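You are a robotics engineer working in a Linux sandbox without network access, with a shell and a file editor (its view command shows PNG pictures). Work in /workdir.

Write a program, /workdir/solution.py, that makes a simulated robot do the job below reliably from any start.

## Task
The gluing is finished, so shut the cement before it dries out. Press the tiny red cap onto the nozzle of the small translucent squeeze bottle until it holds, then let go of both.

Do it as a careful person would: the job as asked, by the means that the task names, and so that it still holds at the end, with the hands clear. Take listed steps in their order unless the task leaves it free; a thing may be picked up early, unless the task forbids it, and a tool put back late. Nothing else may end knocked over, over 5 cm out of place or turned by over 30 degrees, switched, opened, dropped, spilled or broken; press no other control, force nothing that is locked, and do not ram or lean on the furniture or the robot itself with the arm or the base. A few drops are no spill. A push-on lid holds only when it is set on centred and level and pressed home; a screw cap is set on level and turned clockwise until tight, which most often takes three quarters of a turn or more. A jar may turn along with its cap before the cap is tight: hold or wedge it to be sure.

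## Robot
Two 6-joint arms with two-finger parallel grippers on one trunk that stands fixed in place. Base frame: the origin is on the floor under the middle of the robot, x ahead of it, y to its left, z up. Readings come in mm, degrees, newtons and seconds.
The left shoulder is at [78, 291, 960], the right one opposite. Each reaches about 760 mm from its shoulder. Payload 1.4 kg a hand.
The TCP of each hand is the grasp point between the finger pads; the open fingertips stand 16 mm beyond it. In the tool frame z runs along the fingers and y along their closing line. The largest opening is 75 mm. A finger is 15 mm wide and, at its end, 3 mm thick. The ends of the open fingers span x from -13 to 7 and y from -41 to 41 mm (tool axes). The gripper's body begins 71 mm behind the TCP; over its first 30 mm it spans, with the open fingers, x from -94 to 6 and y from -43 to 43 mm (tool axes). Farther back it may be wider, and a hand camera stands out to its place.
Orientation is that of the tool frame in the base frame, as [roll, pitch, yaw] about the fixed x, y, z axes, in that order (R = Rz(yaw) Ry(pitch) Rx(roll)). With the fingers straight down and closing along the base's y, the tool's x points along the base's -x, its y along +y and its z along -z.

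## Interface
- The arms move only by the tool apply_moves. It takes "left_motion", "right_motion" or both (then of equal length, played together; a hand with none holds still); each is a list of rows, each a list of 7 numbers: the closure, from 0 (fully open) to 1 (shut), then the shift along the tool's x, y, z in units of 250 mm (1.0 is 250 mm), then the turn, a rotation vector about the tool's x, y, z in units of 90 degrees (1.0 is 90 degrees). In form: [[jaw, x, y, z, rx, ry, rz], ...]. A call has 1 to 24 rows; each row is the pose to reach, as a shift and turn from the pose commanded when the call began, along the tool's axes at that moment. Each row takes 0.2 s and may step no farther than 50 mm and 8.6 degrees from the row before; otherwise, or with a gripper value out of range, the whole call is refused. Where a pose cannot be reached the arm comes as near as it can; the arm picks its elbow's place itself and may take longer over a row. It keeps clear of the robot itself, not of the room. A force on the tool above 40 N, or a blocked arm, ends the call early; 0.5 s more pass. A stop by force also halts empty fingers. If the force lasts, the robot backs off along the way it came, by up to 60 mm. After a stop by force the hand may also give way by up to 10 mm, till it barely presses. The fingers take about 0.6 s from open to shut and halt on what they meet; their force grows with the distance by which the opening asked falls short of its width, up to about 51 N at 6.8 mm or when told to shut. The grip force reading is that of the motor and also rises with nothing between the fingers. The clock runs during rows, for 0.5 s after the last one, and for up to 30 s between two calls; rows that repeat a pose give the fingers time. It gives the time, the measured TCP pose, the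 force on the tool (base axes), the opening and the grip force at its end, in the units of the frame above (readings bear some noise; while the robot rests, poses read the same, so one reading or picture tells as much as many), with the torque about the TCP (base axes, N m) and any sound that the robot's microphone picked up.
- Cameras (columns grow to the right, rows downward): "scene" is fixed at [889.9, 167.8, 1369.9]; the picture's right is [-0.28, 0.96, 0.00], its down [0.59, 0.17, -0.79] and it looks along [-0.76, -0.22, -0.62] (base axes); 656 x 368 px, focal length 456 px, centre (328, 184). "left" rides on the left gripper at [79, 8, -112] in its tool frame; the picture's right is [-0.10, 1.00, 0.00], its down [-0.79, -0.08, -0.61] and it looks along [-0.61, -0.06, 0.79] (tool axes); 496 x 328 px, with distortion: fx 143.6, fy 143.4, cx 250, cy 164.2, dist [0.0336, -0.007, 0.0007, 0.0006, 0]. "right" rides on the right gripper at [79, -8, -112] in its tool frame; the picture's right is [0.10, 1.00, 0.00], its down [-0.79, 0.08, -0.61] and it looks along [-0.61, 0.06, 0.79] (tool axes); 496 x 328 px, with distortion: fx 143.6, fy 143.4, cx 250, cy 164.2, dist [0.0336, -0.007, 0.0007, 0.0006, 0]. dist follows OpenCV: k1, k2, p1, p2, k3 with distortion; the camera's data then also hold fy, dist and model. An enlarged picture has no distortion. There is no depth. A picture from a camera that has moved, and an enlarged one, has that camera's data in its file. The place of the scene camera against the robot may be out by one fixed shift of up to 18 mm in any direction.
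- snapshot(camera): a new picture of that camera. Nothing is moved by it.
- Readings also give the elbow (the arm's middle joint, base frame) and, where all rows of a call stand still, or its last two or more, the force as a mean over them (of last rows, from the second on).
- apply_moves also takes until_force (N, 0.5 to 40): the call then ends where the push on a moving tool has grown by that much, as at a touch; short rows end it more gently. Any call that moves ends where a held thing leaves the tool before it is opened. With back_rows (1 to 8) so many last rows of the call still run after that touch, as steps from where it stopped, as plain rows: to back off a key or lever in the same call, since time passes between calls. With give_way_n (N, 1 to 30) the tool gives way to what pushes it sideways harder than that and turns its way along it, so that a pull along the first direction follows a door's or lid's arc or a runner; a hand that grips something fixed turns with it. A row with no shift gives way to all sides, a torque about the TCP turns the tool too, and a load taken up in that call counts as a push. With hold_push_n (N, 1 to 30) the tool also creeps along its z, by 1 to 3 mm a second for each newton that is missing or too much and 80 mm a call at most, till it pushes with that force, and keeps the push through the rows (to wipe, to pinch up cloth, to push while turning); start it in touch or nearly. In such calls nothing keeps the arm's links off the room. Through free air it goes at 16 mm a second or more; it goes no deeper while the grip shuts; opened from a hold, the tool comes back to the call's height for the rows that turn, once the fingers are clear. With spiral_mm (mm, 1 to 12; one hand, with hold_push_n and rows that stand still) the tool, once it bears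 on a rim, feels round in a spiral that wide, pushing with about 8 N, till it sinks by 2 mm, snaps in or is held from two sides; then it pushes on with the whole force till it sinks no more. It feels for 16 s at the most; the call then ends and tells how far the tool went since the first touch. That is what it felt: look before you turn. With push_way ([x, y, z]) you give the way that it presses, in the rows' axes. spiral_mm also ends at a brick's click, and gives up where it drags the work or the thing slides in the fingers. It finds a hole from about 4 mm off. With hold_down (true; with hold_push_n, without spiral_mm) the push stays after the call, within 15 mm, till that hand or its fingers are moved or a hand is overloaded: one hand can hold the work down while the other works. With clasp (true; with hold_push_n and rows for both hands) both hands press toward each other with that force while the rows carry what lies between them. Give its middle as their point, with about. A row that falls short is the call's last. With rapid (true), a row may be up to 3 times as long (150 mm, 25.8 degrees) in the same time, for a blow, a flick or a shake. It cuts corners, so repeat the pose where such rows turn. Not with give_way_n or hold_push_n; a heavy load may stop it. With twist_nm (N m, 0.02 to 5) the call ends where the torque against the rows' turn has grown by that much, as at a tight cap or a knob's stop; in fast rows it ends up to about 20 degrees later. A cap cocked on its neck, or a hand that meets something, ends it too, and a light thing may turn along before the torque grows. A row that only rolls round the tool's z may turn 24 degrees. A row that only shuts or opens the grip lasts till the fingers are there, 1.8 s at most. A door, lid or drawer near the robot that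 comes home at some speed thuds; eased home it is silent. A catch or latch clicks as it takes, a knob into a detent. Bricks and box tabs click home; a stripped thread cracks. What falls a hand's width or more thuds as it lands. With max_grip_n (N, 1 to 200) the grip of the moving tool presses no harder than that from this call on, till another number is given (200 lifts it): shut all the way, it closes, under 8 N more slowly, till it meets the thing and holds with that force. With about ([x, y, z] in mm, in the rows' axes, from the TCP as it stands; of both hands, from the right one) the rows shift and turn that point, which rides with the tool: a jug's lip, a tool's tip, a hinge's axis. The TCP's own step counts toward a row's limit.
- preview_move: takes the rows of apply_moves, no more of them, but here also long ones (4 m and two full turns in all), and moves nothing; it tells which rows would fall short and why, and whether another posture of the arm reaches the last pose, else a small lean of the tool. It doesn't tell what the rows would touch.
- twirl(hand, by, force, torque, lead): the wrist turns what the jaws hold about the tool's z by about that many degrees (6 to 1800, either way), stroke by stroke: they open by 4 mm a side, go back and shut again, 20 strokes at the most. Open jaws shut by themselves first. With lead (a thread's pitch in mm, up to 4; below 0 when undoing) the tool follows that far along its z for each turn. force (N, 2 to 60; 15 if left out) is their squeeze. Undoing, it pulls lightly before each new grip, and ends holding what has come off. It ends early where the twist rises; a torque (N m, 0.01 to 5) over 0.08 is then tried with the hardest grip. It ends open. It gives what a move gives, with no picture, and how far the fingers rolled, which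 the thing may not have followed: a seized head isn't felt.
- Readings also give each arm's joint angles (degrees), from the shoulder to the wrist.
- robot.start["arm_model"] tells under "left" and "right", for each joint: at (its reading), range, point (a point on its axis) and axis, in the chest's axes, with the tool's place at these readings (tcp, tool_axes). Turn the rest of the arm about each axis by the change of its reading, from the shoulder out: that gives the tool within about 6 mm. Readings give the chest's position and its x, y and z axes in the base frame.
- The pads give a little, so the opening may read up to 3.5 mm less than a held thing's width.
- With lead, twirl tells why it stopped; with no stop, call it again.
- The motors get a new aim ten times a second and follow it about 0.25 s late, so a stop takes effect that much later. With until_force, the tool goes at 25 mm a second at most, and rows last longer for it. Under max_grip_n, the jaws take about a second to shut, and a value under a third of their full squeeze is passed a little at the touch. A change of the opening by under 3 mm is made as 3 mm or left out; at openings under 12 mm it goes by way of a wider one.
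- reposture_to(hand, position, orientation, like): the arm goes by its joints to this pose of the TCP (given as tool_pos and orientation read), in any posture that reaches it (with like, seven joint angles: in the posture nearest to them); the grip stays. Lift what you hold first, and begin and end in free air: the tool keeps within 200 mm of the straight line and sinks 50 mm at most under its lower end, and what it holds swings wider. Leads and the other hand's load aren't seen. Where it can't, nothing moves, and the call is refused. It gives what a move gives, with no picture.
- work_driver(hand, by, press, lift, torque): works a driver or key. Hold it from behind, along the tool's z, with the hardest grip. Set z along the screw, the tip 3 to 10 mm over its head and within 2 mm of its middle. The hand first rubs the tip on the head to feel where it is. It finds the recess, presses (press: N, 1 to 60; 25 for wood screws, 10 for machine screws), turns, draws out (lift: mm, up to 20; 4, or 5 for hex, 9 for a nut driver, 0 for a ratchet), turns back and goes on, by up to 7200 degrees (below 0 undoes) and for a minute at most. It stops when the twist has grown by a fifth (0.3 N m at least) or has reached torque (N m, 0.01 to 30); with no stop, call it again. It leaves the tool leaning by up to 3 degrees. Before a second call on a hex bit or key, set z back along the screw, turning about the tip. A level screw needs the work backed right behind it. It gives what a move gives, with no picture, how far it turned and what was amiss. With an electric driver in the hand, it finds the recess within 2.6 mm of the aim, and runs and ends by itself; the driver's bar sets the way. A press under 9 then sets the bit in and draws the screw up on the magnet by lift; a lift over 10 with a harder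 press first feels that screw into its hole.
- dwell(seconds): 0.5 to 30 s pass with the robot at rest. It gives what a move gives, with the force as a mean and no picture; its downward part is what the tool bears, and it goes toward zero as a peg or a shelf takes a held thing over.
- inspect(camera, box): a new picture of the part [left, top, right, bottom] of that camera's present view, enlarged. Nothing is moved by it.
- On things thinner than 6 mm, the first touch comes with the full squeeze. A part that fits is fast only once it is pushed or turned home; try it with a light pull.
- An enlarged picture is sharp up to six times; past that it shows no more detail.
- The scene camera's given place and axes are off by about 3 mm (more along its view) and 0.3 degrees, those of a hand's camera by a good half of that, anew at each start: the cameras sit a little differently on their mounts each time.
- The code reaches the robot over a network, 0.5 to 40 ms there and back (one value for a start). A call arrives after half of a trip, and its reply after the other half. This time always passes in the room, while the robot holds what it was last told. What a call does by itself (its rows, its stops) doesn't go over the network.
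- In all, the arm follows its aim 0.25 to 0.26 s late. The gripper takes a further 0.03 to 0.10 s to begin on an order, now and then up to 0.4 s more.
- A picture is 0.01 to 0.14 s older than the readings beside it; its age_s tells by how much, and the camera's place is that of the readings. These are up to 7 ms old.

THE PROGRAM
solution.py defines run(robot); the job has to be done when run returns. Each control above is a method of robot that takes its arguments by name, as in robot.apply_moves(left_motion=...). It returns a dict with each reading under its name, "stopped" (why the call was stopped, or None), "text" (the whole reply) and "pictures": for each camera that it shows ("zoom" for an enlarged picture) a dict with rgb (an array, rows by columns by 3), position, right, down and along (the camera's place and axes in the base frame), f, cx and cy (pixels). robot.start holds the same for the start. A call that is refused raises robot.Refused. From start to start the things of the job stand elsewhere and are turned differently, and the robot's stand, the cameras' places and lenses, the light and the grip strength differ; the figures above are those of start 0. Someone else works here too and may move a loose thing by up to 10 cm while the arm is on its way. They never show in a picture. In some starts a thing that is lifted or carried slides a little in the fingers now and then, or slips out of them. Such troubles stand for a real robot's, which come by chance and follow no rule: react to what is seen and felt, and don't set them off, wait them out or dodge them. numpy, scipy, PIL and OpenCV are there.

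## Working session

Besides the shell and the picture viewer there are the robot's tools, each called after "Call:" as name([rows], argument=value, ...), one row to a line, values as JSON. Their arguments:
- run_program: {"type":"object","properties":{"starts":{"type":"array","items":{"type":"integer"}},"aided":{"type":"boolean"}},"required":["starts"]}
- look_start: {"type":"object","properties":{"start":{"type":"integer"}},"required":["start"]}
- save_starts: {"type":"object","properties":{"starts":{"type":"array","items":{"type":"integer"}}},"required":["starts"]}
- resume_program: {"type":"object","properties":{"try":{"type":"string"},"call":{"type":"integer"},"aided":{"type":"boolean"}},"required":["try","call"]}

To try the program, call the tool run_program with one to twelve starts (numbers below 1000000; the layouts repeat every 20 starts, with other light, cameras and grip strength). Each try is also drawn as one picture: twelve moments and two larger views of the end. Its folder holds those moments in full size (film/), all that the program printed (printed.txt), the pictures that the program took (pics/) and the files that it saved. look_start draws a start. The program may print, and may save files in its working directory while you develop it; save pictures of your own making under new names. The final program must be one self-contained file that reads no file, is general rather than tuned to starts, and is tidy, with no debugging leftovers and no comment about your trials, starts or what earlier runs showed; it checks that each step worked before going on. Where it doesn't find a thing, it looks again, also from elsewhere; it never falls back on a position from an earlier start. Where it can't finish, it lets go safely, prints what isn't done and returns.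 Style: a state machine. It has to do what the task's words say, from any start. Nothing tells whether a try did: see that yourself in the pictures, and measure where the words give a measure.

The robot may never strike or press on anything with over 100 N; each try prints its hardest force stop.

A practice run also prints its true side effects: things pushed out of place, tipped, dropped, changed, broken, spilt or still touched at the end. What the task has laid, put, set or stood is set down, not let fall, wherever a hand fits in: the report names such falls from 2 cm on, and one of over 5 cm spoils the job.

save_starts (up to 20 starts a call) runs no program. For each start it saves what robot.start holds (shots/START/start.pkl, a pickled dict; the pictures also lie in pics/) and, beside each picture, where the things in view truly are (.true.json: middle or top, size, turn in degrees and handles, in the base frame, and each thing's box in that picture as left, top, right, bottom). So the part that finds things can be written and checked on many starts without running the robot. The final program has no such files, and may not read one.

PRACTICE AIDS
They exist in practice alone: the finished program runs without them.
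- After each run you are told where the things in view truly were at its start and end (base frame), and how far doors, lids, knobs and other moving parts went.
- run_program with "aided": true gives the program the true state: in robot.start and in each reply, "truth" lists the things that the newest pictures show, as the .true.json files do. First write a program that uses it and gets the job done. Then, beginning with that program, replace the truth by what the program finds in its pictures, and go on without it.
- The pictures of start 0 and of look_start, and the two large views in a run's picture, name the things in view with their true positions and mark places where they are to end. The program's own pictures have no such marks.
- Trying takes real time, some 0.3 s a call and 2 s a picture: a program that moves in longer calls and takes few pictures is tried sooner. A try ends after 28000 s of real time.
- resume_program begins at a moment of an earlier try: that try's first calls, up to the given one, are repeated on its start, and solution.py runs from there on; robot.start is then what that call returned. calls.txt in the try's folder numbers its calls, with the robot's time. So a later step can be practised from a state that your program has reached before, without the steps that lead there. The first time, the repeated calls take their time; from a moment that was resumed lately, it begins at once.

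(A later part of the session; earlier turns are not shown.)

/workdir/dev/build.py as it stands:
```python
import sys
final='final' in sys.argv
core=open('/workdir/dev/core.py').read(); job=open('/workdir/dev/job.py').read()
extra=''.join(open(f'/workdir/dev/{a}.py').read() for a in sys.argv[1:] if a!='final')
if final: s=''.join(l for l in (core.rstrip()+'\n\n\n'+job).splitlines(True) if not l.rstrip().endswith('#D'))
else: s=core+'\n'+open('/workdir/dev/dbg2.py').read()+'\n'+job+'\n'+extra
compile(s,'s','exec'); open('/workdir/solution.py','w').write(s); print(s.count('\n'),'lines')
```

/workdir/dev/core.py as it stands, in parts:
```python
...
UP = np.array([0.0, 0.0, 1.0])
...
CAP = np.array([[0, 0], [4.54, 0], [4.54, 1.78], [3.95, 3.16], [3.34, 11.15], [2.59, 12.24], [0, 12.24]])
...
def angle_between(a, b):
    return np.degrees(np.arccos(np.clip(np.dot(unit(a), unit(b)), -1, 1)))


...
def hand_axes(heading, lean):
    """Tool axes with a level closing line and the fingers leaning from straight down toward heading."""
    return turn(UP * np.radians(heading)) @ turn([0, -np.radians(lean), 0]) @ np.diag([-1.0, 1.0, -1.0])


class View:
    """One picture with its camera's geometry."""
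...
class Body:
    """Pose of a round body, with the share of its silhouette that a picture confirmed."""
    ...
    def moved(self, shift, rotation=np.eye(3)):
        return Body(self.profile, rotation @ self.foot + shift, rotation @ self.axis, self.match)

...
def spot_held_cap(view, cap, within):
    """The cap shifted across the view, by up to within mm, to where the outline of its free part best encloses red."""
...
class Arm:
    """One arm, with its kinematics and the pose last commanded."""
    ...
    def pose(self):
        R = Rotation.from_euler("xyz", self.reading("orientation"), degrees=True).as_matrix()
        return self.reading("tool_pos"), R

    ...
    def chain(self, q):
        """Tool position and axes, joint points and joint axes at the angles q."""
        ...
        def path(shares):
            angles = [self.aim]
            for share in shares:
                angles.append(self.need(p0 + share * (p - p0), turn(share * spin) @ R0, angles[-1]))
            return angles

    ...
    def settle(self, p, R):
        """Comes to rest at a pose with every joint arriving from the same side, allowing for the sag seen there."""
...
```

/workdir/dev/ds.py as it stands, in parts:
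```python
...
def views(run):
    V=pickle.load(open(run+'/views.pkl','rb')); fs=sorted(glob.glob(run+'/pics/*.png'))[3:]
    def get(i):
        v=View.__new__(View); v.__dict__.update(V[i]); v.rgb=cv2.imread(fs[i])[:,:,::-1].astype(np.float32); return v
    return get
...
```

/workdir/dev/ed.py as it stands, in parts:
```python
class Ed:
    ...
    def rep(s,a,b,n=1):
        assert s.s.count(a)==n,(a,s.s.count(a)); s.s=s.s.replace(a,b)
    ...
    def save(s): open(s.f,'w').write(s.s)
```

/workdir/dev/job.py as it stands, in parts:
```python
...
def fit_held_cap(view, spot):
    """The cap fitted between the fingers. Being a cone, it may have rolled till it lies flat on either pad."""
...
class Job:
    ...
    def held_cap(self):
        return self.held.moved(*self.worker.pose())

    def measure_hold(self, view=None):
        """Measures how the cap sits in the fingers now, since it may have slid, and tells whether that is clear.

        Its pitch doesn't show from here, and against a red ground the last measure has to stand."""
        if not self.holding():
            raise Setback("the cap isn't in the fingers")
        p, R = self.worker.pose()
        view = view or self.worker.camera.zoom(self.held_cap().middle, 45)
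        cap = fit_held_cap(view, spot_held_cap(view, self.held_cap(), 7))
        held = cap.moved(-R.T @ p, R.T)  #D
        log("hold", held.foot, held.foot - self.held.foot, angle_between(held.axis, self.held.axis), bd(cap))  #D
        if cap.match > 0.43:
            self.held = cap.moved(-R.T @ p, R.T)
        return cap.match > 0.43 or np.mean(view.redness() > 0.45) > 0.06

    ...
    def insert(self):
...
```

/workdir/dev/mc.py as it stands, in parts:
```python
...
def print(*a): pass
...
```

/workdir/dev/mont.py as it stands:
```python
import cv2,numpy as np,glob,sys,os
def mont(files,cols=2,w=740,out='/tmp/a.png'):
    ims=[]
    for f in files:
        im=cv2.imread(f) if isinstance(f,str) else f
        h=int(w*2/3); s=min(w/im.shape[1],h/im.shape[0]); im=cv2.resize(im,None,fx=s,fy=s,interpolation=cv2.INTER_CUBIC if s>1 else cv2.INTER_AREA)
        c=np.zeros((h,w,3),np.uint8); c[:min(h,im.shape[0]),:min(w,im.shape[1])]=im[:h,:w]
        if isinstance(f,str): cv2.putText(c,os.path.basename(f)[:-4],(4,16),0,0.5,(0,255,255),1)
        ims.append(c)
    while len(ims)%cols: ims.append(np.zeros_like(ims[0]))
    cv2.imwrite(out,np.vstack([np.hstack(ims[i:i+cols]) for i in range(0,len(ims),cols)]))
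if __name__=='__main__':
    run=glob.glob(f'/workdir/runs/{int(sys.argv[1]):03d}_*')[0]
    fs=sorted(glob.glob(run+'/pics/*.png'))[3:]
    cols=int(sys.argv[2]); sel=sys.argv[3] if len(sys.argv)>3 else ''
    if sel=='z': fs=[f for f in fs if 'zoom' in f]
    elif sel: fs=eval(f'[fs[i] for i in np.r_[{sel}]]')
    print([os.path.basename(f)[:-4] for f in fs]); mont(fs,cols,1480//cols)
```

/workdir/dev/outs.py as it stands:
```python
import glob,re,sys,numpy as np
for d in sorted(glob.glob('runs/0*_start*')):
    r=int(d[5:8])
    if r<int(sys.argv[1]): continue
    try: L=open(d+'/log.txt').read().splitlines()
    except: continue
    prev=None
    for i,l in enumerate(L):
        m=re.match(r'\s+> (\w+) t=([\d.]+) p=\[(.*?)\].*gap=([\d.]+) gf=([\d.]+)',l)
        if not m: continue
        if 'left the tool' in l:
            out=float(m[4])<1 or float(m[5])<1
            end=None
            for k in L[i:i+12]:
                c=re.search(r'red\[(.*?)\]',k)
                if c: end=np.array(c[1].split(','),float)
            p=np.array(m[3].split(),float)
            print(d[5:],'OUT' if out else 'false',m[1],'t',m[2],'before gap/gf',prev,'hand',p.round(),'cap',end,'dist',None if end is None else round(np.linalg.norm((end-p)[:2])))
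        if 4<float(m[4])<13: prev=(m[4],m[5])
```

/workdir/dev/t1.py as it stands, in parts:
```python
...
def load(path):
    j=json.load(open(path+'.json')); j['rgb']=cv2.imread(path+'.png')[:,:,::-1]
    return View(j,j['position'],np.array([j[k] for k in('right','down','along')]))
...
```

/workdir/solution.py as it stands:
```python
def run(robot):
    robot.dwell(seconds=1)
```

```bash
cd /workdir; cp /tmp/sol_keep.py solution.py; python3 dev/outs.py 30 | cut -c1-170
```

```text
037_start128 OUT right t 139.8 before gap/gf ('6.6', '24.3') hand [585.   9. 784.] cap [640.  30. 834.] dist 59
037_start129 OUT left t 166.2 before gap/gf ('7.5', '22.6') hand [572.  48. 903.] cap [677. -46. 754.] dist 141
039_start169 OUT left t 30.4 before gap/gf ('7.4', '25.1') hand [596. -85. 874.] cap [737. -65. 754.] dist 143
040_start132 OUT right t 49.7 before gap/gf ('6.9', '39.5') hand [ 561. -128.  807.] cap None dist None
040_start9 OUT left t 68.8 before gap/gf ('6.7', '43.5') hand [595. -84. 816.] cap None dist None
041_start220 false right t 52.9 before gap/gf ('6.6', '4.9') hand [336.  47. 877.] cap [ 250. -296.  987.] dist 354
041_start242 OUT right t 34.1 before gap/gf ('7.5', '10.7') hand [459.   1. 894.] cap [448. -82. 754.] dist 83
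042_start221 OUT right t 45.8 before gap/gf ('7.2', '5.3') hand [568. -50. 772.] cap [574. -50. 756.] dist 6
042_start5 false right t 48.9 before gap/gf ('7.6', '7.0') hand [ 571. -122.  775.] cap [ 574. -122.  756.] dist 3
046_start355 false right t 64.2 before gap/gf ('5.3', '40.9') hand [ 530. -107.  857.] cap [ 255. -297.  978.] dist 335
049_start393 OUT left t 223.9 before gap/gf ('6.7', '18.8') hand [332. 267. 988.] cap [266. 222. 756.] dist 79
049_start393 OUT right t 260.5 before gap/gf ('7.4', '24.8') hand [473.  -7. 890.] cap [226. 286. 754.] dist 383
049_start398 OUT right t 102.4 before gap/gf ('5.8', '7.8') hand [414.  -9. 894.] cap [563.  41. 754.] dist 157
049_start398 false right t 145.0 before gap/gf ('4.3', '0.1') hand [564.  36. 773.] cap [ 260. -298.  981.] dist 452
050_start410 OUT right t 35.1 before gap/gf ('7.5', '11.2') hand [585. -78. 859.] cap [575. -66. 756.] dist 16
051_start32 OUT right t 36.0 before gap/gf ('7.1', '18.8') hand [ 566. -127.  866.] cap [ 543. -105.  754.] dist 31
054_start488 OUT left t 154.3 before gap/gf ('6.7', '40.8') hand [516. -62. 841.] cap [464. -74. 754.] dist 53
058_start508 OUT right t 39.9 before gap/gf ('6.6', '43.2') hand [634. -48. 873.] cap [773. -35. 754.] dist 140
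061_start355 OUT right t 45.2 before gap/gf ('7.6', '9.2') hand [602. -92. 807.] cap [566. -38. 754.] dist 65
061_start481 OUT right t 43.8 before gap/gf ('7.8', '10.0') hand [403. -33. 896.] cap [538. 196. 754.] dist 266
061_start485 OUT right t 35.1 before gap/gf ('6.2', '5.1') hand [ 565. -122.  853.] cap [ 601. -107.  754.] dist 39
061_start485 false right t 147.4 before gap/gf ('6.2', '46.0') hand [442. -60. 775.] cap [443. -64. 861.] dist 4
063_start355 OUT right t 47.0 before gap/gf ('7.3', '9.6') hand [ 513. -114.  896.] cap [565. -62. 754.] dist 73
065_start570 OUT right t 168.6 before gap/gf ('7.8', '12.7') hand [477. -42. 795.] cap [414.  24. 754.] dist 91
065_start570 OUT left t 328.4 before gap/gf ('6.2', '12.7') hand [357.  26. 889.] cap [327. 168. 754.] dist 145
065_start570 OUT left t 607.1 before gap/gf ('7.0', '11.9') hand [356.  26. 865.] cap [429. -65. 754.] dist 117
065_start570 OUT right t 668.6 before gap/gf ('5.5', '12.6') hand [448. -72. 870.] cap [398. -55. 754.] dist 53
065_start572 OUT left t 201.5 before gap/gf ('7.0', '8.2') hand [510. -17. 891.] cap [707. -26. 754.] dist 197
067_start129 OUT left t 293.5 before gap/gf ('7.5', '5.8') hand [521. -60. 880.] cap [ 526. -250.  754.] dist 190
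067_start132 OUT right t 90.9 before gap/gf ('12.3', '6.3') hand [ 567. -146.  844.] cap [ 545. -192.  754.] dist 52
067_start393 OUT right t 40.8 before gap/gf ('7.7', '4.6') hand [ 566. -106.  865.] cap [568. -98. 754.] dist 8
067_start570 OUT right t 38.6 before gap/gf ('7.4', '4.2') hand [591. -68. 863.] cap [597. -65. 756.] dist 7
067_start570 OUT right t 216.4 before gap/gf ('7.4', '6.1') hand [446. -40. 877.] cap [449. -30. 754.] dist 11
067_start572 OUT right t 87.7 before gap/gf ('7.5', '6.1') hand [ 523. -186.  865.] cap None dist None
069_start600 OUT right t 50.0 before gap/gf ('7.6', '5.6') hand [480.  -1. 895.] cap [533. -23. 754.] dist 57
069_start600 OUT left t 100.3 before gap/gf ('7.4', '5.7') hand [461. -36. 784.] cap [470. -26. 756.] dist 14
069_start608 OUT right t 46.2 before gap/gf ('7.5', '6.3') hand [608.  34. 907.] cap [604.  -3. 754.] dist 37
072_start702 false right t 103.7 before gap/gf ('7.9', '3.5') hand [473.  -2. 854.] cap [473.   0. 862.] dist 2
072_start702 OUT right t 148.2 before gap/gf ('5.9', '5.8') hand [522. -78. 892.] cap [503. -70. 754.] dist 20
072_start702 OUT right t 198.5 before gap/gf ('8.3', '5.8') hand [497. -75. 881.] cap [518. -12. 754.] dist 67
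072_start719 OUT right t 74.7 before gap/gf ('7.8', '7.2') hand [ 556. -127.  862.] cap [ 587. -156.  754.] dist 43
072_start719 OUT left t 230.8 before gap/gf ('6.1', '6.5') hand [567. -95. 866.] cap None dist None
```

```bash
cd /workdir; grep -n "class Senses" -A260 dev/core.py | cut -c1-170
```

```text
463:class Senses:
464-    """The latest readings of both arms, and whether a snap has been heard."""
465-
466-    def __init__(self, start):
467-        self.readings, self.snap = start, False
468-
469-    def note(self, reply):
470-        self.readings = reply
471-        self.snap |= any(line.startswith("heard") and "snap" in line for line in reply["text"].splitlines())
472-        return reply
473-
474-
475-class Arm:
476-    """One arm, with its kinematics and the pose last commanded."""
477-
478-    def __init__(self, robot, senses, side):
479-        self.robot, self.senses, self.side = robot, senses, side
480-        model = robot.start["arm_model"][side]
481-        self.joints = [i for i, axis in enumerate(model["axis"]) if np.linalg.norm(axis) > 0.5]
482-        chest, chest_axes = np.array(robot.start["chest position"]), np.array(robot.start["chest axes"])
483-        self.home = np.array(model["at"])[self.joints]
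484-        self.limits = np.array(model["range"])[self.joints]
485-        self.points = np.array(model["point"])[self.joints] @ chest_axes + chest
486-        self.axes = unit(np.array(model["axis"])[self.joints] @ chest_axes)
487-        self.tcp = np.array(model["tcp"]) @ chest_axes + chest
488-        self.tool = Rotation.from_matrix((np.array(model["tool_axes"]) @ chest_axes).T).as_matrix()
489-        self.aim, self.gap, self.sags, self.shortfalls = self.home.copy(), OPENING, [], 0
490-        self.camera = Camera(robot, side, self)
491-
492-    def reading(self, name):
493-        return np.array(self.senses.readings[f"{self.side}_{name}"], float)
494-
495-    def pose(self):
496-        R = Rotation.from_euler("xyz", self.reading("orientation"), degrees=True).as_matrix()
497-        return self.reading("tool_pos"), R
498-
499-    def angles(self):
500-        read = self.reading("joint angles")[self.joints]
501-        solved = self.solve(*self.pose(), read, margin=-5)
502-        return read if solved is None else solved
503-
504-    def chain(self, q):
505-        """Tool position and axes, joint points and joint axes at the angles q."""
506-        R, t, points, axes = np.eye(3), np.zeros(3), [], []
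507-        for point, axis, step in zip(self.points, self.axes, turn(self.axes * np.radians(q - self.home)[:, None])):
508-            points.append(R @ point + t)
509-            axes.append(R @ axis)
510-            R, t = R @ step, t + R @ (point - step @ point)
511-        return R @ self.tcp + t, R @ self.tool, np.array(points), np.array(axes)
512-
513-    def solve(self, p, R, seed=None, margin=2.0):
514-        """Joint angles for a tool pose, or None if it is out of reach."""
515-        q = np.array(self.aim if seed is None else seed, float)
516-        for _ in range(40):
517-            at, axes, points, joint_axes = self.chain(q)
518-            error = np.r_[p - at, 200 * Rotation.from_matrix(R @ axes.T).as_rotvec()]
519-            if np.linalg.norm(error) < 0.03:
520-                return q
521-            J = np.vstack([np.cross(joint_axes, at - points).T, 200 * joint_axes.T])
522-            step = np.degrees(np.linalg.solve(J.T @ J + 20 * np.eye(6), J.T @ error))
523-            new = np.clip(q + step * min(1, 20 / abs(step).max()), *(self.limits + [margin, -margin]).T)
524-            if abs(new - q).max() < 1e-3:
525-                break
526-            q = new
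527-        return None
528-
529-    def bearing(self, point):
530-        return heading_of(point - self.points[0])
531-
532-    def balls(self, q):
533-        """Centres and radii of balls that cover the arm and its hand at the angles q."""
534-        p, R, points, _ = self.chain(q)
535-        links = np.vstack([np.linspace(a, b, 6) for a, b in zip(points[1:-1], points[2:])])
536-        return np.vstack([links, p + HAND[:, :3] @ R.T]), np.r_[np.full(len(links), 45.0), HAND[:, 3]]
537-
538-    def play(self, path, **options):
539-        """Runs through a list of joint angles, one row each."""
540-        for first in range(0, len(path), 24):
541-            part = path[first:first + 24]
542-            p0, R0 = self.chain(self.aim)[:2]
543-            rows = []
544-            for q in part:
545-                p, R = self.chain(q)[:2]
546-                rotation = Rotation.from_matrix(R0.T @ R).as_rotvec(degrees=True)
547-                rows.append([float(v) for v in (1 - self.gap / OPENING, *(R0.T @ (p - p0) / 250), *(rotation / 90))])
548-            reply = self.senses.note(self.robot.apply_moves(**{self.side + "_motion": rows}, **options))
549-            self.aim = np.array(part[-1])
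550-            log(st(self), snd(reply), [l for l in reply["text"].splitlines() if "out of reach" in l] or "")  #D
551-            if reply["stopped"] or "out of reach" in reply["text"]:
552-                self.hold_still()
553-                raise Setback(f"the {self.side} arm stopped short")
554-
555-    def hold_still(self):
556-        """Makes the pose that the arm has got to the commanded one."""
557-        self.aim = self.angles()
558-        p, orientation, like = (self.reading(name).tolist() for name in ("tool_pos", "orientation", "joint angles"))
559-        self.senses.note(self.robot.reposture_to(hand=self.side, position=p, orientation=orientation, like=like))
560-        log("still", st(self))  #D
561-
562-    def rows_for(self, path):
563-        """How many rows it takes to go along a path of joint angles without setting the soft arm swinging."""
564-        poses = [self.chain(q)[:2] for q in path]
565-        steps = [max(np.linalg.norm(b[0] - a[0]) / 40, Rotation.from_matrix(a[1].T @ b[1]).magnitude() / 0.12)
566-                 for a, b in zip(poses, poses[1:])]
567-        return max(*steps, abs(np.diff(path, axis=0)).max() / 4.5) * len(steps) * np.pi / 2
568-
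569-    def ramp(self, q, pace=1.0):
570-        """Rows that go straight by the joints to the angles q."""
571-        rows = self.rows_for(np.linspace(self.aim, q, 9)) / pace
572-        return [self.aim + share * (q - self.aim) for share in eased(rows)]
573-
574-    def need(self, p, R, seed=None, least_bend=-np.inf):
575-        q = self.solve(p, R, seed)
576-        if q is None or q[2] < least_bend:
577-            self.shortfalls += 1
578-            raise Setback(f"a pose is out of the {self.side} arm's reach")
579-        return q
580-
581-    def move(self, q):
582-        self.sags = []
583-        for stop in np.linspace(self.aim, q, len(self.ramp(q)) // 20 + 2)[1:]:
584-            self.play(self.ramp(stop) + [stop] * 2)
585-
586-    def glide(self, p, R, least_rows=0):
587-        """Moves the tool along a straight line."""
588-        p0, R0 = self.chain(self.aim)[:2]
589-        spin = Rotation.from_matrix(R @ R0.T).as_rotvec()
590-
591-        def path(shares):
592-            angles = [self.aim]
593-            for share in shares:
594-                angles.append(self.need(p0 + share * (p - p0), turn(share * spin) @ R0, angles[-1]))
595-            return angles
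596-
597-        self.sags = []
598-        rows = max(1.3 * self.rows_for(path(np.linspace(0.1, 1, 10))), least_rows)
599-        self.play(path(eased(rows) + [1, 1])[1:])
600-
601-    def rise(self, z):
602-        """Lifts the tool to that height: straight up, drawn in as far as it takes, or else by the shoulder alone."""
603-        p, R = self.chain(self.aim)[:2]
604-        if p[2] > z - 1:
605-            return
606-        for slant in (0, 0.1, 0.2, 0.35, 0.5):
607-            way = np.linspace(p, p + (z - p[2]) * (UP - slant * heading_vector(self.bearing(p))), 8)
608-            if self.reaches(way[-1], R) is not None and all(self.solve(at, R) is not None for at in way):
609-                self.glide(way[-1], R)
610-                return
611-        lifts = [self.aim - degrees * SHOULDER for degrees in range(1, 45)]
612-        self.move(next((q for q in lifts if self.chain(q)[0][2] > z), lifts[-1]))
613-
614-    def reaches(self, p, R):
615-        """Joint angles for a pose that leaves every joint some play, else None."""
616-        seed = np.array([self.bearing(p), 55, 60, 40, 90, 0])
617-        q = self.solve(p, R, seed, margin=5.0)
618-        return q if q is not None and q[2] > LEAST_BEND else None
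619-
620-    def settle(self, p, R):
621-        """Comes to rest at a pose with every joint arriving from the same side, allowing for the sag seen there."""
622-        p = p + (np.mean(self.sags[-4:], axis=0) if self.sags else 0)
623-        q = self.need(p, R, least_bend=LEAST_BEND)
624-        near = q - TRAIL
625-        self.play(self.ramp(near + DETOUR, 0.5) + [near + DETOUR * k for k in (1, 0.7, 0.4, 0.15, 0, 0)] + [q, q])
626-        self.sags.append(p - self.pose()[0])
627-        log("   elbow", q[2], self.angles()[2])  #D
628-
629-    def grip(self, gap):
630-        self.gap = gap
631-        self.play([self.aim] * 2)
632-
633-    def squeeze(self, force):
634-        self.gap = 0
635-        self.play([self.aim] * 3, max_grip_n=force)
636-
637-    def pinch(self):
638-        """Shuts the fingers on a thin thing. The first touch has the full squeeze, which can only then be eased."""
639-        self.squeeze(200)
640-        self.squeeze(LIGHT_GRIP)
```

```bash
cd /workdir; sed -n '180,203p' runs/072_start702/log.txt | cut -c1-230; grep -n "def spot_held_cap" -A32 dev/core.py; cat dev/pn.py; ls runs/072_start702/pics | sed -n '1,200p' | tr '\n' ' '
```

```text
STATE recover
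STATE survey
  > left t=108.7 p=[415.4 226.9 929.8] F=[-0.4  0.5 -1.6] gap=0.0 gf=34.4 squ[475.0, 2.0, 791.0]t0 red[475.0, 2.0, 835.0]t1  
  > left t=113.0 p=[258.3 299.1 996.3] F=[ 0.9 -1.3 -1.5] gap=0.0 gf=34.7 squ[475.0, 2.0, 791.0]t0 red[475.0, 2.0, 835.0]t1  
  > right t=114.8 p=[471.1  -3.6 881. ] F=[-0.1 -0.6 -2.7] gap=5.9 gf=5.7 squ[475.0, 1.0, 791.0]t0 red[473.0, 0.0, 862.0]t1  
    pic 36
    pic 37
   bottle scene 0.91 [464.59  -0.63 755.05] tilt[ 0.54 -0.36] m=0.94
      bore 0.74 [0.04 0.54]
STATE carry
pose 0.0 lean 39.68
  > right t=116.5 p=[449.4  -7.7 896.8] F=[ 2.6  2.1 -1. ] gap=5.9 gf=6.0 squ[475.0, 1.0, 791.0]t0 red[452.0, -5.0, 878.0]t2  
    pic 38
hold [11.53  0.83 18.88] [3.54 0.87 2.59] 1.54 [452.28  -6.12 874.91] tilt[ 0.92 -1.76] m=0.25
    pic 39
   bottle right 0.83 [475.07   0.44 747.78] tilt[1.73 0.22] m=0.95
      bore 0.35 [ 0.34 -0.96]
pose 0.0 lean 39.79
  > right t=120.2 p=[468.2  -4.5 874.9] F=[-4.9 -2.2  0.1] gap=5.9 gf=5.5 squ[475.0, 1.0, 791.0]t0 red[469.0, 0.0, 856.0]t3  
    pic 40
   bottle right 0.83 [476.18  -0.6  748.71] tilt[ 0.56 -0.58] m=0.87
      bore 0.43 [ 0.24 -0.35]
STATE watch
viewpoint 23 85 38 32 8.81 89.81 [ 25.82  25.35 103.81  19.67  97.64  12.39]
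420:def spot_held_cap(view, cap, within):
421-    """The cap shifted across the view, by up to within mm, to where the outline of its free part best encloses red."""
422-    heights, pixels, across = cap.outline(view, spacing=3.0)[2:]
423-    use = heights < FREE_HEIGHT
424-    scale = view.scale(cap.middle)
425-    red = cv2.GaussianBlur(view.redness(), (0, 0), 0.8)
426-    shifts = shift_grid(within * scale, 1.0)
427-    step = max(1.2, 0.35 * scale) * across[use]
428-    inner, outer = (sample(red, pixels[use] + shifts + s * step) for s in (-1, 1))
429-    score = (np.clip((inner - outer) / 0.5, 0, 1) * (inner > 0.4) - np.clip((outer - 0.45) / 0.3, 0, 1)).mean(1)
430-    return cap.shifted(view, shifts[score.argmax(), 0], score.max())
431-
432-
433-def spot_tray(view):
434-    """The outline, at the height of its rim, of the yellow tray; None if it doesn't show."""
435-    yellow = ((view.blueness() < -0.6) & (abs(view.redness()) < 0.3)).astype(np.uint8)
436-    patches = cv2.findContours(yellow, cv2.RETR_EXTERNAL, cv2.CHAIN_APPROX_SIMPLE)[0]
437-    rims = [view.at_height(patch[:, 0], TABLE_Z + RIM_HEIGHT)[:, :2].astype(np.float32) for patch in patches]
438-    hulls = [hull for hull in map(cv2.convexHull, rims) if 60 ** 2 < cv2.contourArea(hull) < 320 ** 2]
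439-    return max(hulls, key=cv2.contourArea, default=None)
440-
441-
442-def spot_fingers(view, p, R):
443-    """How far the open fingertips truly show from where they should, in the tool's axes; None if unclear."""
444-    bright = cv2.GaussianBlur(view.brightness(), (0, 0), 0.8)
445-    share = np.linspace(0.05, 0.95, 10)[:, None, None]
446-    edge = (FINGER[:-1] + share * np.diff(FINGER, axis=0)).transpose(1, 0, 2)
447-    shifts = shift_grid(7 * view.scale(p), 0.15 * view.scale(p))
448-    rows, moved = [], []
449-    for mirror in (1, -1):
450-        pixels = view.project(p + (edge * [1, mirror, 1]) @ R.T)
451-        across = np.repeat(unit((pixels[:, -1] - pixels[:, 0]) @ [[0, mirror], [-mirror, 0]]), len(share), axis=0)
452-        inner, outer = (sample(bright, pixels.reshape(-1, 2) + shifts + s * across) for s in (-1.2, 1.2))
# pn.py COLS RUN_START:num,num (file numbers)
import sys,glob,cv2
sys.path.insert(0,'/workdir/dev')
from mont import mont
ims=[]
for a in sys.argv[2:]:
    r,idx=a.split(':',1); n,s=r.split('_')
    for i in idx.split(','):
        im=cv2.imread(glob.glob(f'/workdir/runs/{int(n):03d}_start{s}/pics/{int(i):03d}_*.png')[0]); cv2.putText(im,f'{r}:{i}',(4,24),0,0.8,(0,255,255),2); ims.append(im)
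c=int(sys.argv[1]); mont(ims,c,1480//c)
000_left.json 000_left.png 000_right.json 000_right.png 000_scene.json 000_scene.png 004_scene.json 004_scene.png 005_zoom.json 005_zoom.png 006_zoom.json 006_zoom.png 007_zoom.json 007_zoom.png 008_zoom.json 008_zoom.png 011_zoom.json 011_zoom.png 013_zoom.json 013_zoom.png 014_scene.json 014_scene.png 015_zoom.json 015_zoom.png 018_zoom.json 018_zoom.png 021_zoom.json 021_zoom.png 023_zoom.json 023_zoom.png 028_zoom.json 028_zoom.png 036_scene.json 036_scene.png 037_zoom.json 037_zoom.png 038_zoom.json 038_zoom.png 039_zoom.json 039_zoom.png 040_zoom.json 040_zoom.png 044_zoom.json 044_zoom.png 045_scene.json 045_scene.png 046_zoom.json 046_zoom.png 050_zoom.json 050_zoom.png 052_zoom.json 052_zoom.png 055_zoom.json 055_zoom.png 057_zoom.json 057_zoom.png 060_zoom.json 060_zoom.png 064_zoom.json 064_zoom.png 068_zoom.json 068_zoom.png 069_zoom.json 069_zoom.png 072_zoom.json 072_zoom.png 076_zoom.json 076_zoom.png 078_zoom.json 078_zoom.png 081_zoom.json 081_zoom.png 083_zoom.json 083_zoom.png 084_zoom.json 084_zoom.png 085_zoom.json 085_zoom.png 093_scene.json 093_scene.png 094_zoom.json 094_zoom.png 096_zoom.json 096_zoom.png 097_zoom.json 097_zoom.png 099_zoom.json 099_zoom.png 103_zoom.json 103_zoom.png 106_zoom.json 106_zoom.png 108_zoom.json 108_zoom.png 109_zoom.json 109_zoom.png 110_zoom.json 110_zoom.png 115_scene.json 115_scene.png 116_zoom.json 116_zoom.png 123_scene.json 123_scene.png 124_zoom.json 124_zoom.png 125_zoom.json 125_zoom.png 126_zoom.json 126_zoom.png 127_zoom.json 127_zoom.png 131_zoom.json 131_zoom.png 132_scene.json 132_scene.png 133_zoom.json 133_zoom.png 136_zoom.json 136_zoom.png 139_zoom.json 139_zoom.png 141_zoom.json 141_zoom.png 143_zoom.json 143_zoom.png 145_zoom.json 145_zoom.png 148_zoom.json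 148_zoom.png 150_zoom.json 150_zoom.png 162_scene.json 162_scene.png 163_zoom.json 163_zoom.png 164_zoom.json 164_zoom.png 165_zoom.json 165_zoom.png 166_zoom.json 166_zoom.png 169_zoom.json 169_zoom.png 170_scene.json 170_scene.png 171_zoom.json 171_zoom.png 174_zoom.json 174_zoom.png 176_zoom.json 176_zoom.png 179_zoom.json 179_zoom.png 196_scene.json 196_scene.png 197_zoom.json 197_zoom.png 198_zoom.json 198_zoom.png 199_zoom.json 199_zoom.png 200_zoom.json 200_zoom.png 203_zoom.json 203_zoom.png 204_scene.json 204_scene.png 205_zoom.json 205_zoom.png 208_zoom.json 208_zoom.png 210_zoom.json 210_zoom.png 212_zoom.json 212_zoom.png 217_zoom.json 217_zoom.png 220_zoom.json 220_zoom.png 221_zoom.json 221_zoom.png 223_zoom.json 223_zoom.png 227_zoom.json 227_zoom.png 229_zoom.json 229_zoom.png 231_zoom.json 231_zoom.png 232_zoom.json 232_zoom.png 233_zoom.json 233_zoom.png 235_zoom.json 235_zoom.png 236_zoom.json 236_zoom.png 238_zoom.json 238_zoom.png 
```

```bash
cd /workdir; python3 dev/pn.py 4 72_702:60,76,78,83,84,85,96,106
```

```text
(no output)
```

View /tmp/a.png

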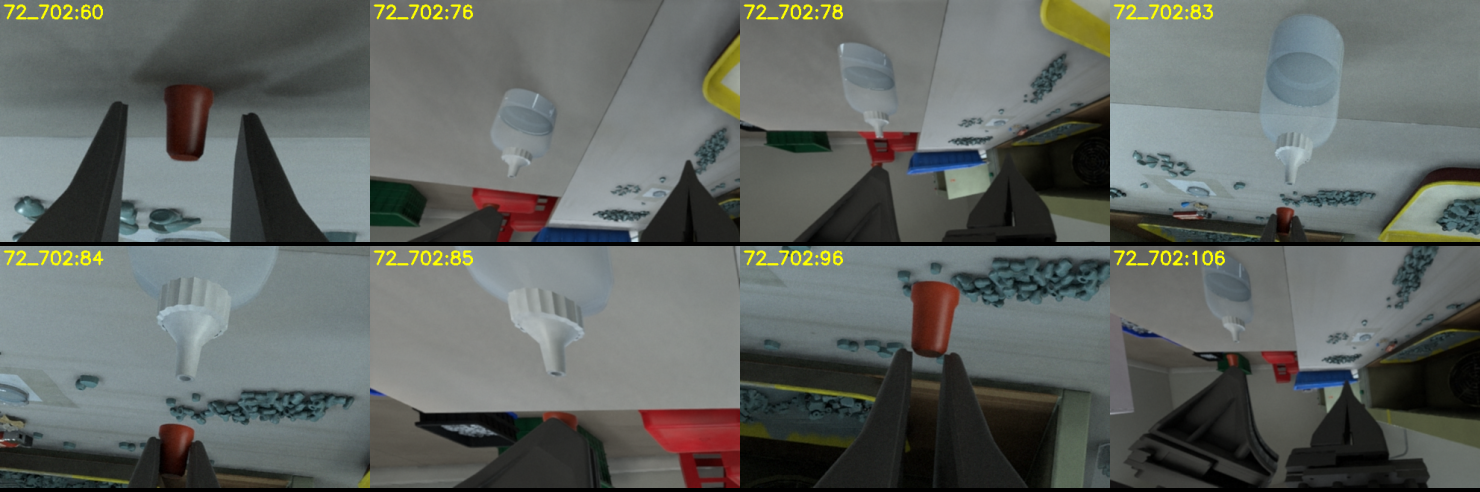

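```bash
cd /workdir; cat dev/dbg2.py; sed -n 1,40p dev/s3.py; grep -n "def fit_cap" -A62 dev/core.py
```

```text
import pickle, time
np.set_printoptions(precision=2, suppress=True, linewidth=200, legacy='1.25')
LOG=open('log.txt','w')
def log(*a): print(*[round(float(x),2) if isinstance(x,(float,np.floating)) else x for x in a],file=LOG,flush=True)
def tr(r):
    return ' '.join(f"{t['name'][:3]}{t['centre']}t{t['tilt']}" for t in r.get('truth',[]) if 'cement' in t['name'] and 'dish' not in t['name'])
def st(a): return f"  > {a.side} t={a.senses.readings['time']} p={a.reading('tool_pos')} F={a.reading('contact_force')} gap={a.reading('finger_gap')} gf={a.reading('gripper_force')} {tr(a.senses.readings)}"
def snd(r):
    return [l for l in r['text'].split('\n') if not l.startswith(('left','right','chest','time','truth'))] or ''
def bd(b): return 'None' if b is None else f"{b.foot} tilt{np.degrees(np.arcsin(b.axis[:2]))} m={b.match:.2f}"
VIEWS=[]
def keepview(v):
    d=dict(v.__dict__); d.pop('rgb'); VIEWS.append(d); pickle.dump(VIEWS,open('views.pkl','wb')); log('    pic',len(VIEWS)-1); return v
import sys,glob,pickle,json,re; sys.path.insert(0,'/workdir/dev')
exec(open('/workdir/dev/core.py').read()); exec(open('/workdir/dev/job.py').read())
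from PIL import Image
def log(*a): pass
CAPS={0:(573,-49),1:(573,-49),2:(573,-49),3:(608,-14),4:(537,-14),5:(573,-120),6:(537,-85),7:(573,21),8:(643,-49),9:(608,-85),10:(608,-85),11:(537,-85),12:(573,-120),13:(573,-120),14:(537,-85),15:(608,-85),16:(537,-85),17:(573,21),18:(537,-14),19:(573,-120)}
for d in sorted(glob.glob('runs/070_*')):
    s=int(d.split('start')[1]); c=np.array([*CAPS[s%20],756.]); row=[]
    for name,dd,tr in pickle.load(open(d+'/looks.pkl','rb')):
        v=View.__new__(View); v.__dict__=dict(dd); v.rgb=v.rgb.astype(np.float32)
        m=red_specks(v); k=[i for i,p in enumerate(m) if angle_between(p-v.position,c-v.position)<8]
        row.append(f"{k[0] if k else '-'}/{len(m)}")
    print(s,*row)
seen=set(); R=[]; A=[]
for d in sorted(glob.glob('runs/0[3-6]*_start*')):
    s=int(d.split('start')[1])
    fs=sorted(glob.glob(d+'/pics/00[1-9]_scene.png'))
    if s in seen or not fs: continue
    seen.add(s); j=json.load(open(fs[0][:-4]+'.json')); j['rgb']=np.array(Image.open(fs[0]).convert('RGB'))
    v=View(j,j['position'],np.array([j[k] for k in ('right','down','along')],float)); c=np.array([*CAPS[s%20],756.])
    m=red_specks(v); k=[i for i,p in enumerate(m) if np.linalg.norm(p-c)<35]
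    R.append(k[0] if k else -1); A.append(len(m))
    if R[-1]!=0: print(d,R[-1],len(m),v.project(c).round(),[p.round() for p in m[:3]])
print(len(R),np.bincount(np.array(R)+1),np.bincount(A))
307:def fit_cap(view, cap, widths=(8, 5, 3, 2, 2), shaded=False, **options):
308-    """Fits the cap's silhouette. Between the fingers it is shaded, and there its hue tells more than its colour."""
309-    red, green = view.rgb[..., 0], view.rgb[..., 1]
310-    colour, hue, bright = red - green * min(np.median(red / (green + 1)), 1.3), view.redness(), view.brightness()
311-
312-    def edge_strength(pixels, heights):
313-        share = sample(colour, pixels)
314-        share /= np.maximum(share.max(1, keepdims=True), 20)
315-        slopes = gaussian_filter1d([share, sample(hue, pixels), sample(bright, pixels)], 2.0, axis=2, order=1)
316-        heights = heights[:, None] * shaded
317-        return np.where(heights < 3, -slopes[0], -slopes[1]) + np.where(heights > 11.5, abs(slopes[2]), 0)
318-
319-    return fit_silhouette(view, cap, edge_strength, 0.03, widths, **options)
320-
321-
322-def fit_bottle(view, bottle, reach=(3, 2.5, 1.5, 1, 0.7), **options):
323-    """Fits the bottle's silhouette, searching so many mm in turn. Its edge shows as a change of shade or of tint."""
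324-    blue, bright = view.blueness(), view.brightness()
325-
326-    def edge_strength(pixels, heights):
327-        tint = gaussian_filter1d(sample(blue, pixels), 2.0, axis=1, order=1)
328-        shade = gaussian_filter1d(sample(bright, pixels), 1.6, axis=1, order=1)
329-        return np.hypot(shade, 3 * np.minimum(tint, 0))
330-
331-    widths = np.maximum(np.array(reach) * view.scale(bottle.middle), 2)
332-    return fit_silhouette(view, bottle, edge_strength, 0.006, widths, **options)
333-
334-
335-def bore_contrast(view, tip, axis):
336-    """For each pixel, how much darker a nozzle's bore there is than its rim: at the least, and in the mean."""
337-    first = unit(np.cross(axis, [1.0, 0.3, 0.1]))
338-    spread = np.c_[view.project(tip + first), view.project(tip + np.cross(axis, first))] - view.project(tip)[:, None]
339-    half = int(np.ceil(2.6 * np.linalg.norm(spread, axis=1).max())) + 1
340-    fine = (np.arange((2 * half + 1) * 4) + 0.5) / 4 - half - 0.5
341-    face = np.stack(np.meshgrid(fine, fine), -1) @ np.linalg.pinv(spread).T
342-    radius, angle = np.linalg.norm(face, axis=-1), np.arctan2(face[..., 1], face[..., 0])
343-    bright = view.brightness()
344-
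345-    def mean_over(mask):
346-        kernel = cv2.resize(mask.astype(np.float32), (2 * half + 1,) * 2, interpolation=cv2.INTER_AREA)
347-        return cv2.filter2D(bright, -1, kernel / max(kernel.sum(), 1e-6))
348-
349-    bore = mean_over(radius < 1.25)
350-    rim = [mean_over((radius > 1.6) & (radius < 2.3) & (np.cos(angle - k * np.pi / 3) > 0.866)) for k in range(6)]
351-    return np.min(rim, 0) - bore, np.mean(rim, 0) - bore
352-
353-
354-def find_bore(view, tip, axis, within):
355-    """The pixel of the nozzle's bore, no farther than within mm from where tip shows, and its contrast."""
356-    least, mean = bore_contrast(view, tip, axis)
357-    grid = np.stack(np.meshgrid(*map(np.arange, view.size)), -1)
358-    near = np.linalg.norm(grid - view.project(tip), axis=-1) < within * view.scale(tip)
359-    score = np.where(near & view.shows(grid, 4), least + mean, -1.0)
360-    peak = np.array(np.unravel_index(score.argmax(), score.shape))[::-1]
361-    close = np.linalg.norm(grid - peak, axis=-1) < 1.2 * view.scale(tip) + 1
362-    weight = np.maximum(mean - 0.7 * mean[peak[1], peak[0]], 0) * close + 1e-9 * close
363-    return (grid * weight[..., None]).sum((0, 1)) / weight.sum(), score.max() / 2
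364-
365-
366-def spot_bottles(view, around, within, step):
367-    """Places on the table where a bluish body of the bottle's shape stands, the best first."""
368-    ticks = np.arange(-within, within + 0.1, step)
369-    feet = around + np.stack(np.meshgrid(ticks, ticks, [0]), -1)[:, :, 0]
```

```bash
cd /workdir; cat > /tmp/t.py <<'E'
import sys,glob,pickle,json,re; sys.path.insert(0,'/workdir/dev')
exec(open('/workdir/dev/core.py').read()); exec(open('/workdir/dev/job.py').read())
from PIL import Image
np.set_printoptions(precision=2,suppress=True)
def log(*a): pass
d='runs/072_start702'
V=pickle.load(open(d+'/views.pkl','rb'))
fs=sorted(f for f in glob.glob(d+'/pics/*.png') if not f.split('/')[-1].startswith('000'))
print(len(V),len(fs),fs[38],fs[44])
for i,wrong,dl in ((38,[452.28,-6.12,874.91],[3.54,.87,2.59]),(44,[475.71,-2.6,841.4],[3.3,-.47,2.52])):
    v=View.__new__(View); v.__dict__=dict(V[i]); v.rgb=np.array(Image.open(fs[i]).convert('RGB')).astype(np.float32)
    R=hand_axes(36,40); foot=np.array(wrong)-R@dl
    for down in (0,4,7,9):
        g=Body(CAP,foot-down*UP,UP)
        s=spot_held_cap(v,g,7); c=fit_held_cap(v,s)
        print(i,down,round(s.match,2),c.foot-foot,round(c.match,2),round(angle_between(c.axis,UP),1))
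E
python3 /tmp/t.py
```

```text
100 100 runs/072_start702/pics/096_zoom.png runs/072_start702/pics/109_zoom.png
38 0 0.12 [-1.66 -1.1  -8.73] 0.89 0.4
38 4 1.0 [-0.97 -0.54 -9.13] 1.0 0.8
38 7 1.0 [-0.56 -0.21 -9.35] 1.0 0.8
38 9 1.0 [-0.26  0.04 -9.53] 1.0 0.7
44 0 0.12 [-0.46 -0.93 -4.06] 0.22 3.5
44 4 1.0 [-0.9  -0.42 -9.3 ] 1.0 0.4
44 7 1.0 [-0.46 -0.09 -9.52] 1.0 0.5
44 9 1.0 [-0.17  0.13 -9.67] 1.0 0.6
```

View /workdir/runs/072_start719/film.png

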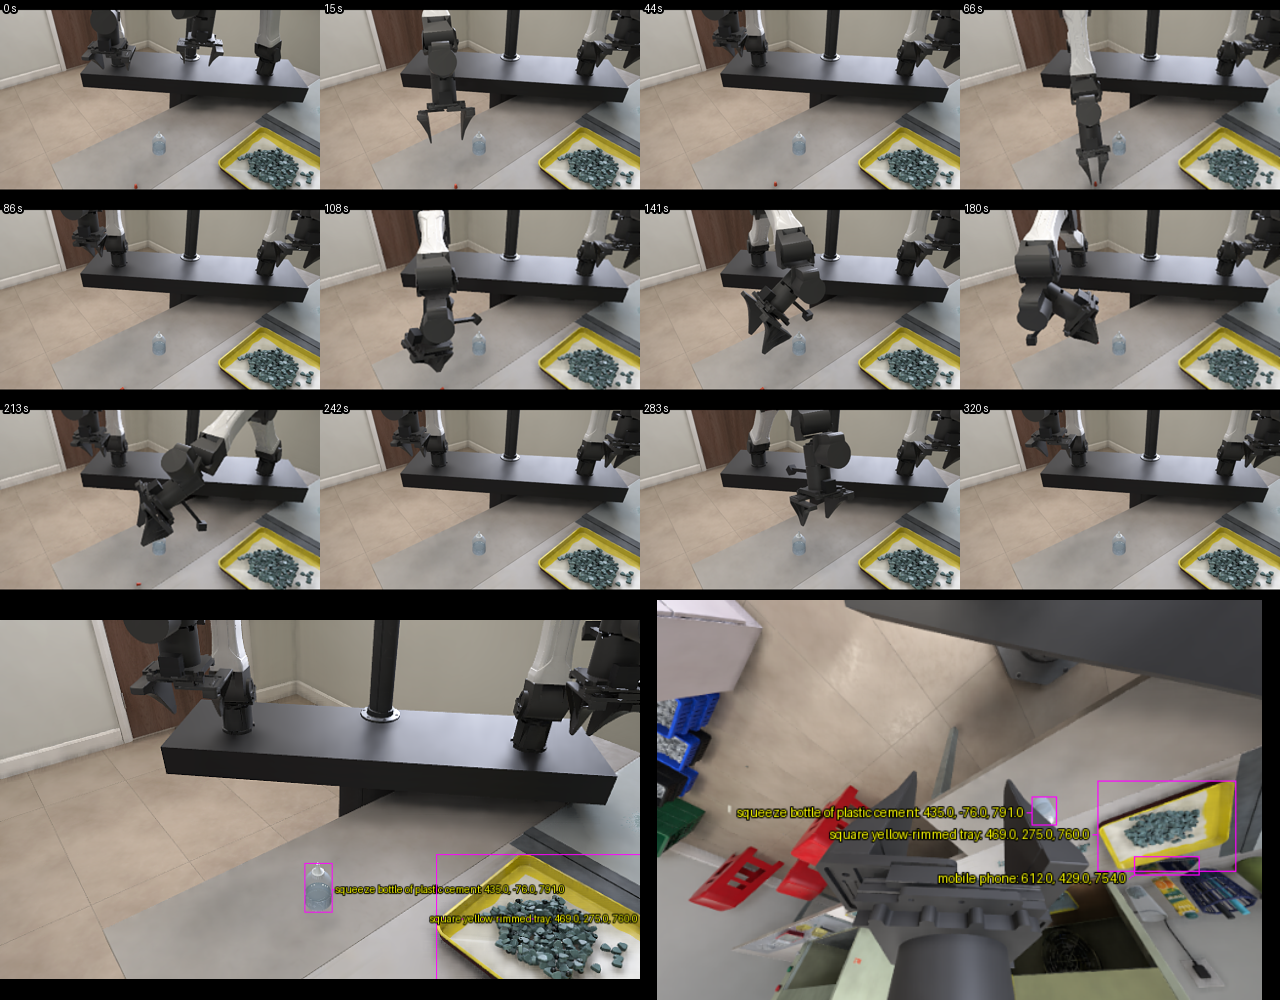

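```bash
cd /workdir; cp dev/core.py dev/core_v15.py; cp dev/job.py dev/job_v15.py; cat dev/ed.py; python3 - <<'E'
import sys; sys.path.insert(0,'dev')
from ed import Ed
e=Ed('dev/job.py')
e.rep('''        cap = fit_held_cap(view, spot_held_cap(view, self.held_cap(), 7))
''','''        cap = fit_held_cap(view, spot_held_cap(view, self.held_cap(), 7))
        if cap.match < 0.55:
            slid = fit_held_cap(view, spot_held_cap(view, self.held_cap().moved(-7 * UP), 6))
            cap = slid if slid.match > 0.7 else cap
''')
e.save()
E
cat > dev/x23.py <<'E'
_pinch=Arm.pinch
def pinch(self):
    if not hasattr(Arm,'poor'):
        Arm.poor=True
        rng=np.random.default_rng(int(self.robot.start['right_tool_pos'][0]*10+self.robot.start['left_joint angles'][0]*1000)%9973)
        up=rng.uniform(4.5,8.0)
        p,R=self.pose(); sags=list(self.sags)
        self.settle(p+up*UP,self.chain(self.aim)[1]); log('POOR',up,self.pose()[0]-p)
    _pinch(self)
Arm.pinch=pinch
E
python3 dev/build.py x23
```

```text
class Ed:
    def __init__(s,f): s.f=f; s.s=open(f).read()
    def rep(s,a,b,n=1):
        assert s.s.count(a)==n,(a,s.s.count(a)); s.s=s.s.replace(a,b)
    def between(s,a,b,new):
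        i=s.s.index(a); j=s.s.index(b,i); s.s=s.s[:i]+new+s.s[j:]
    def save(s): open(s.f,'w').write(s.s)
1370 lines
```

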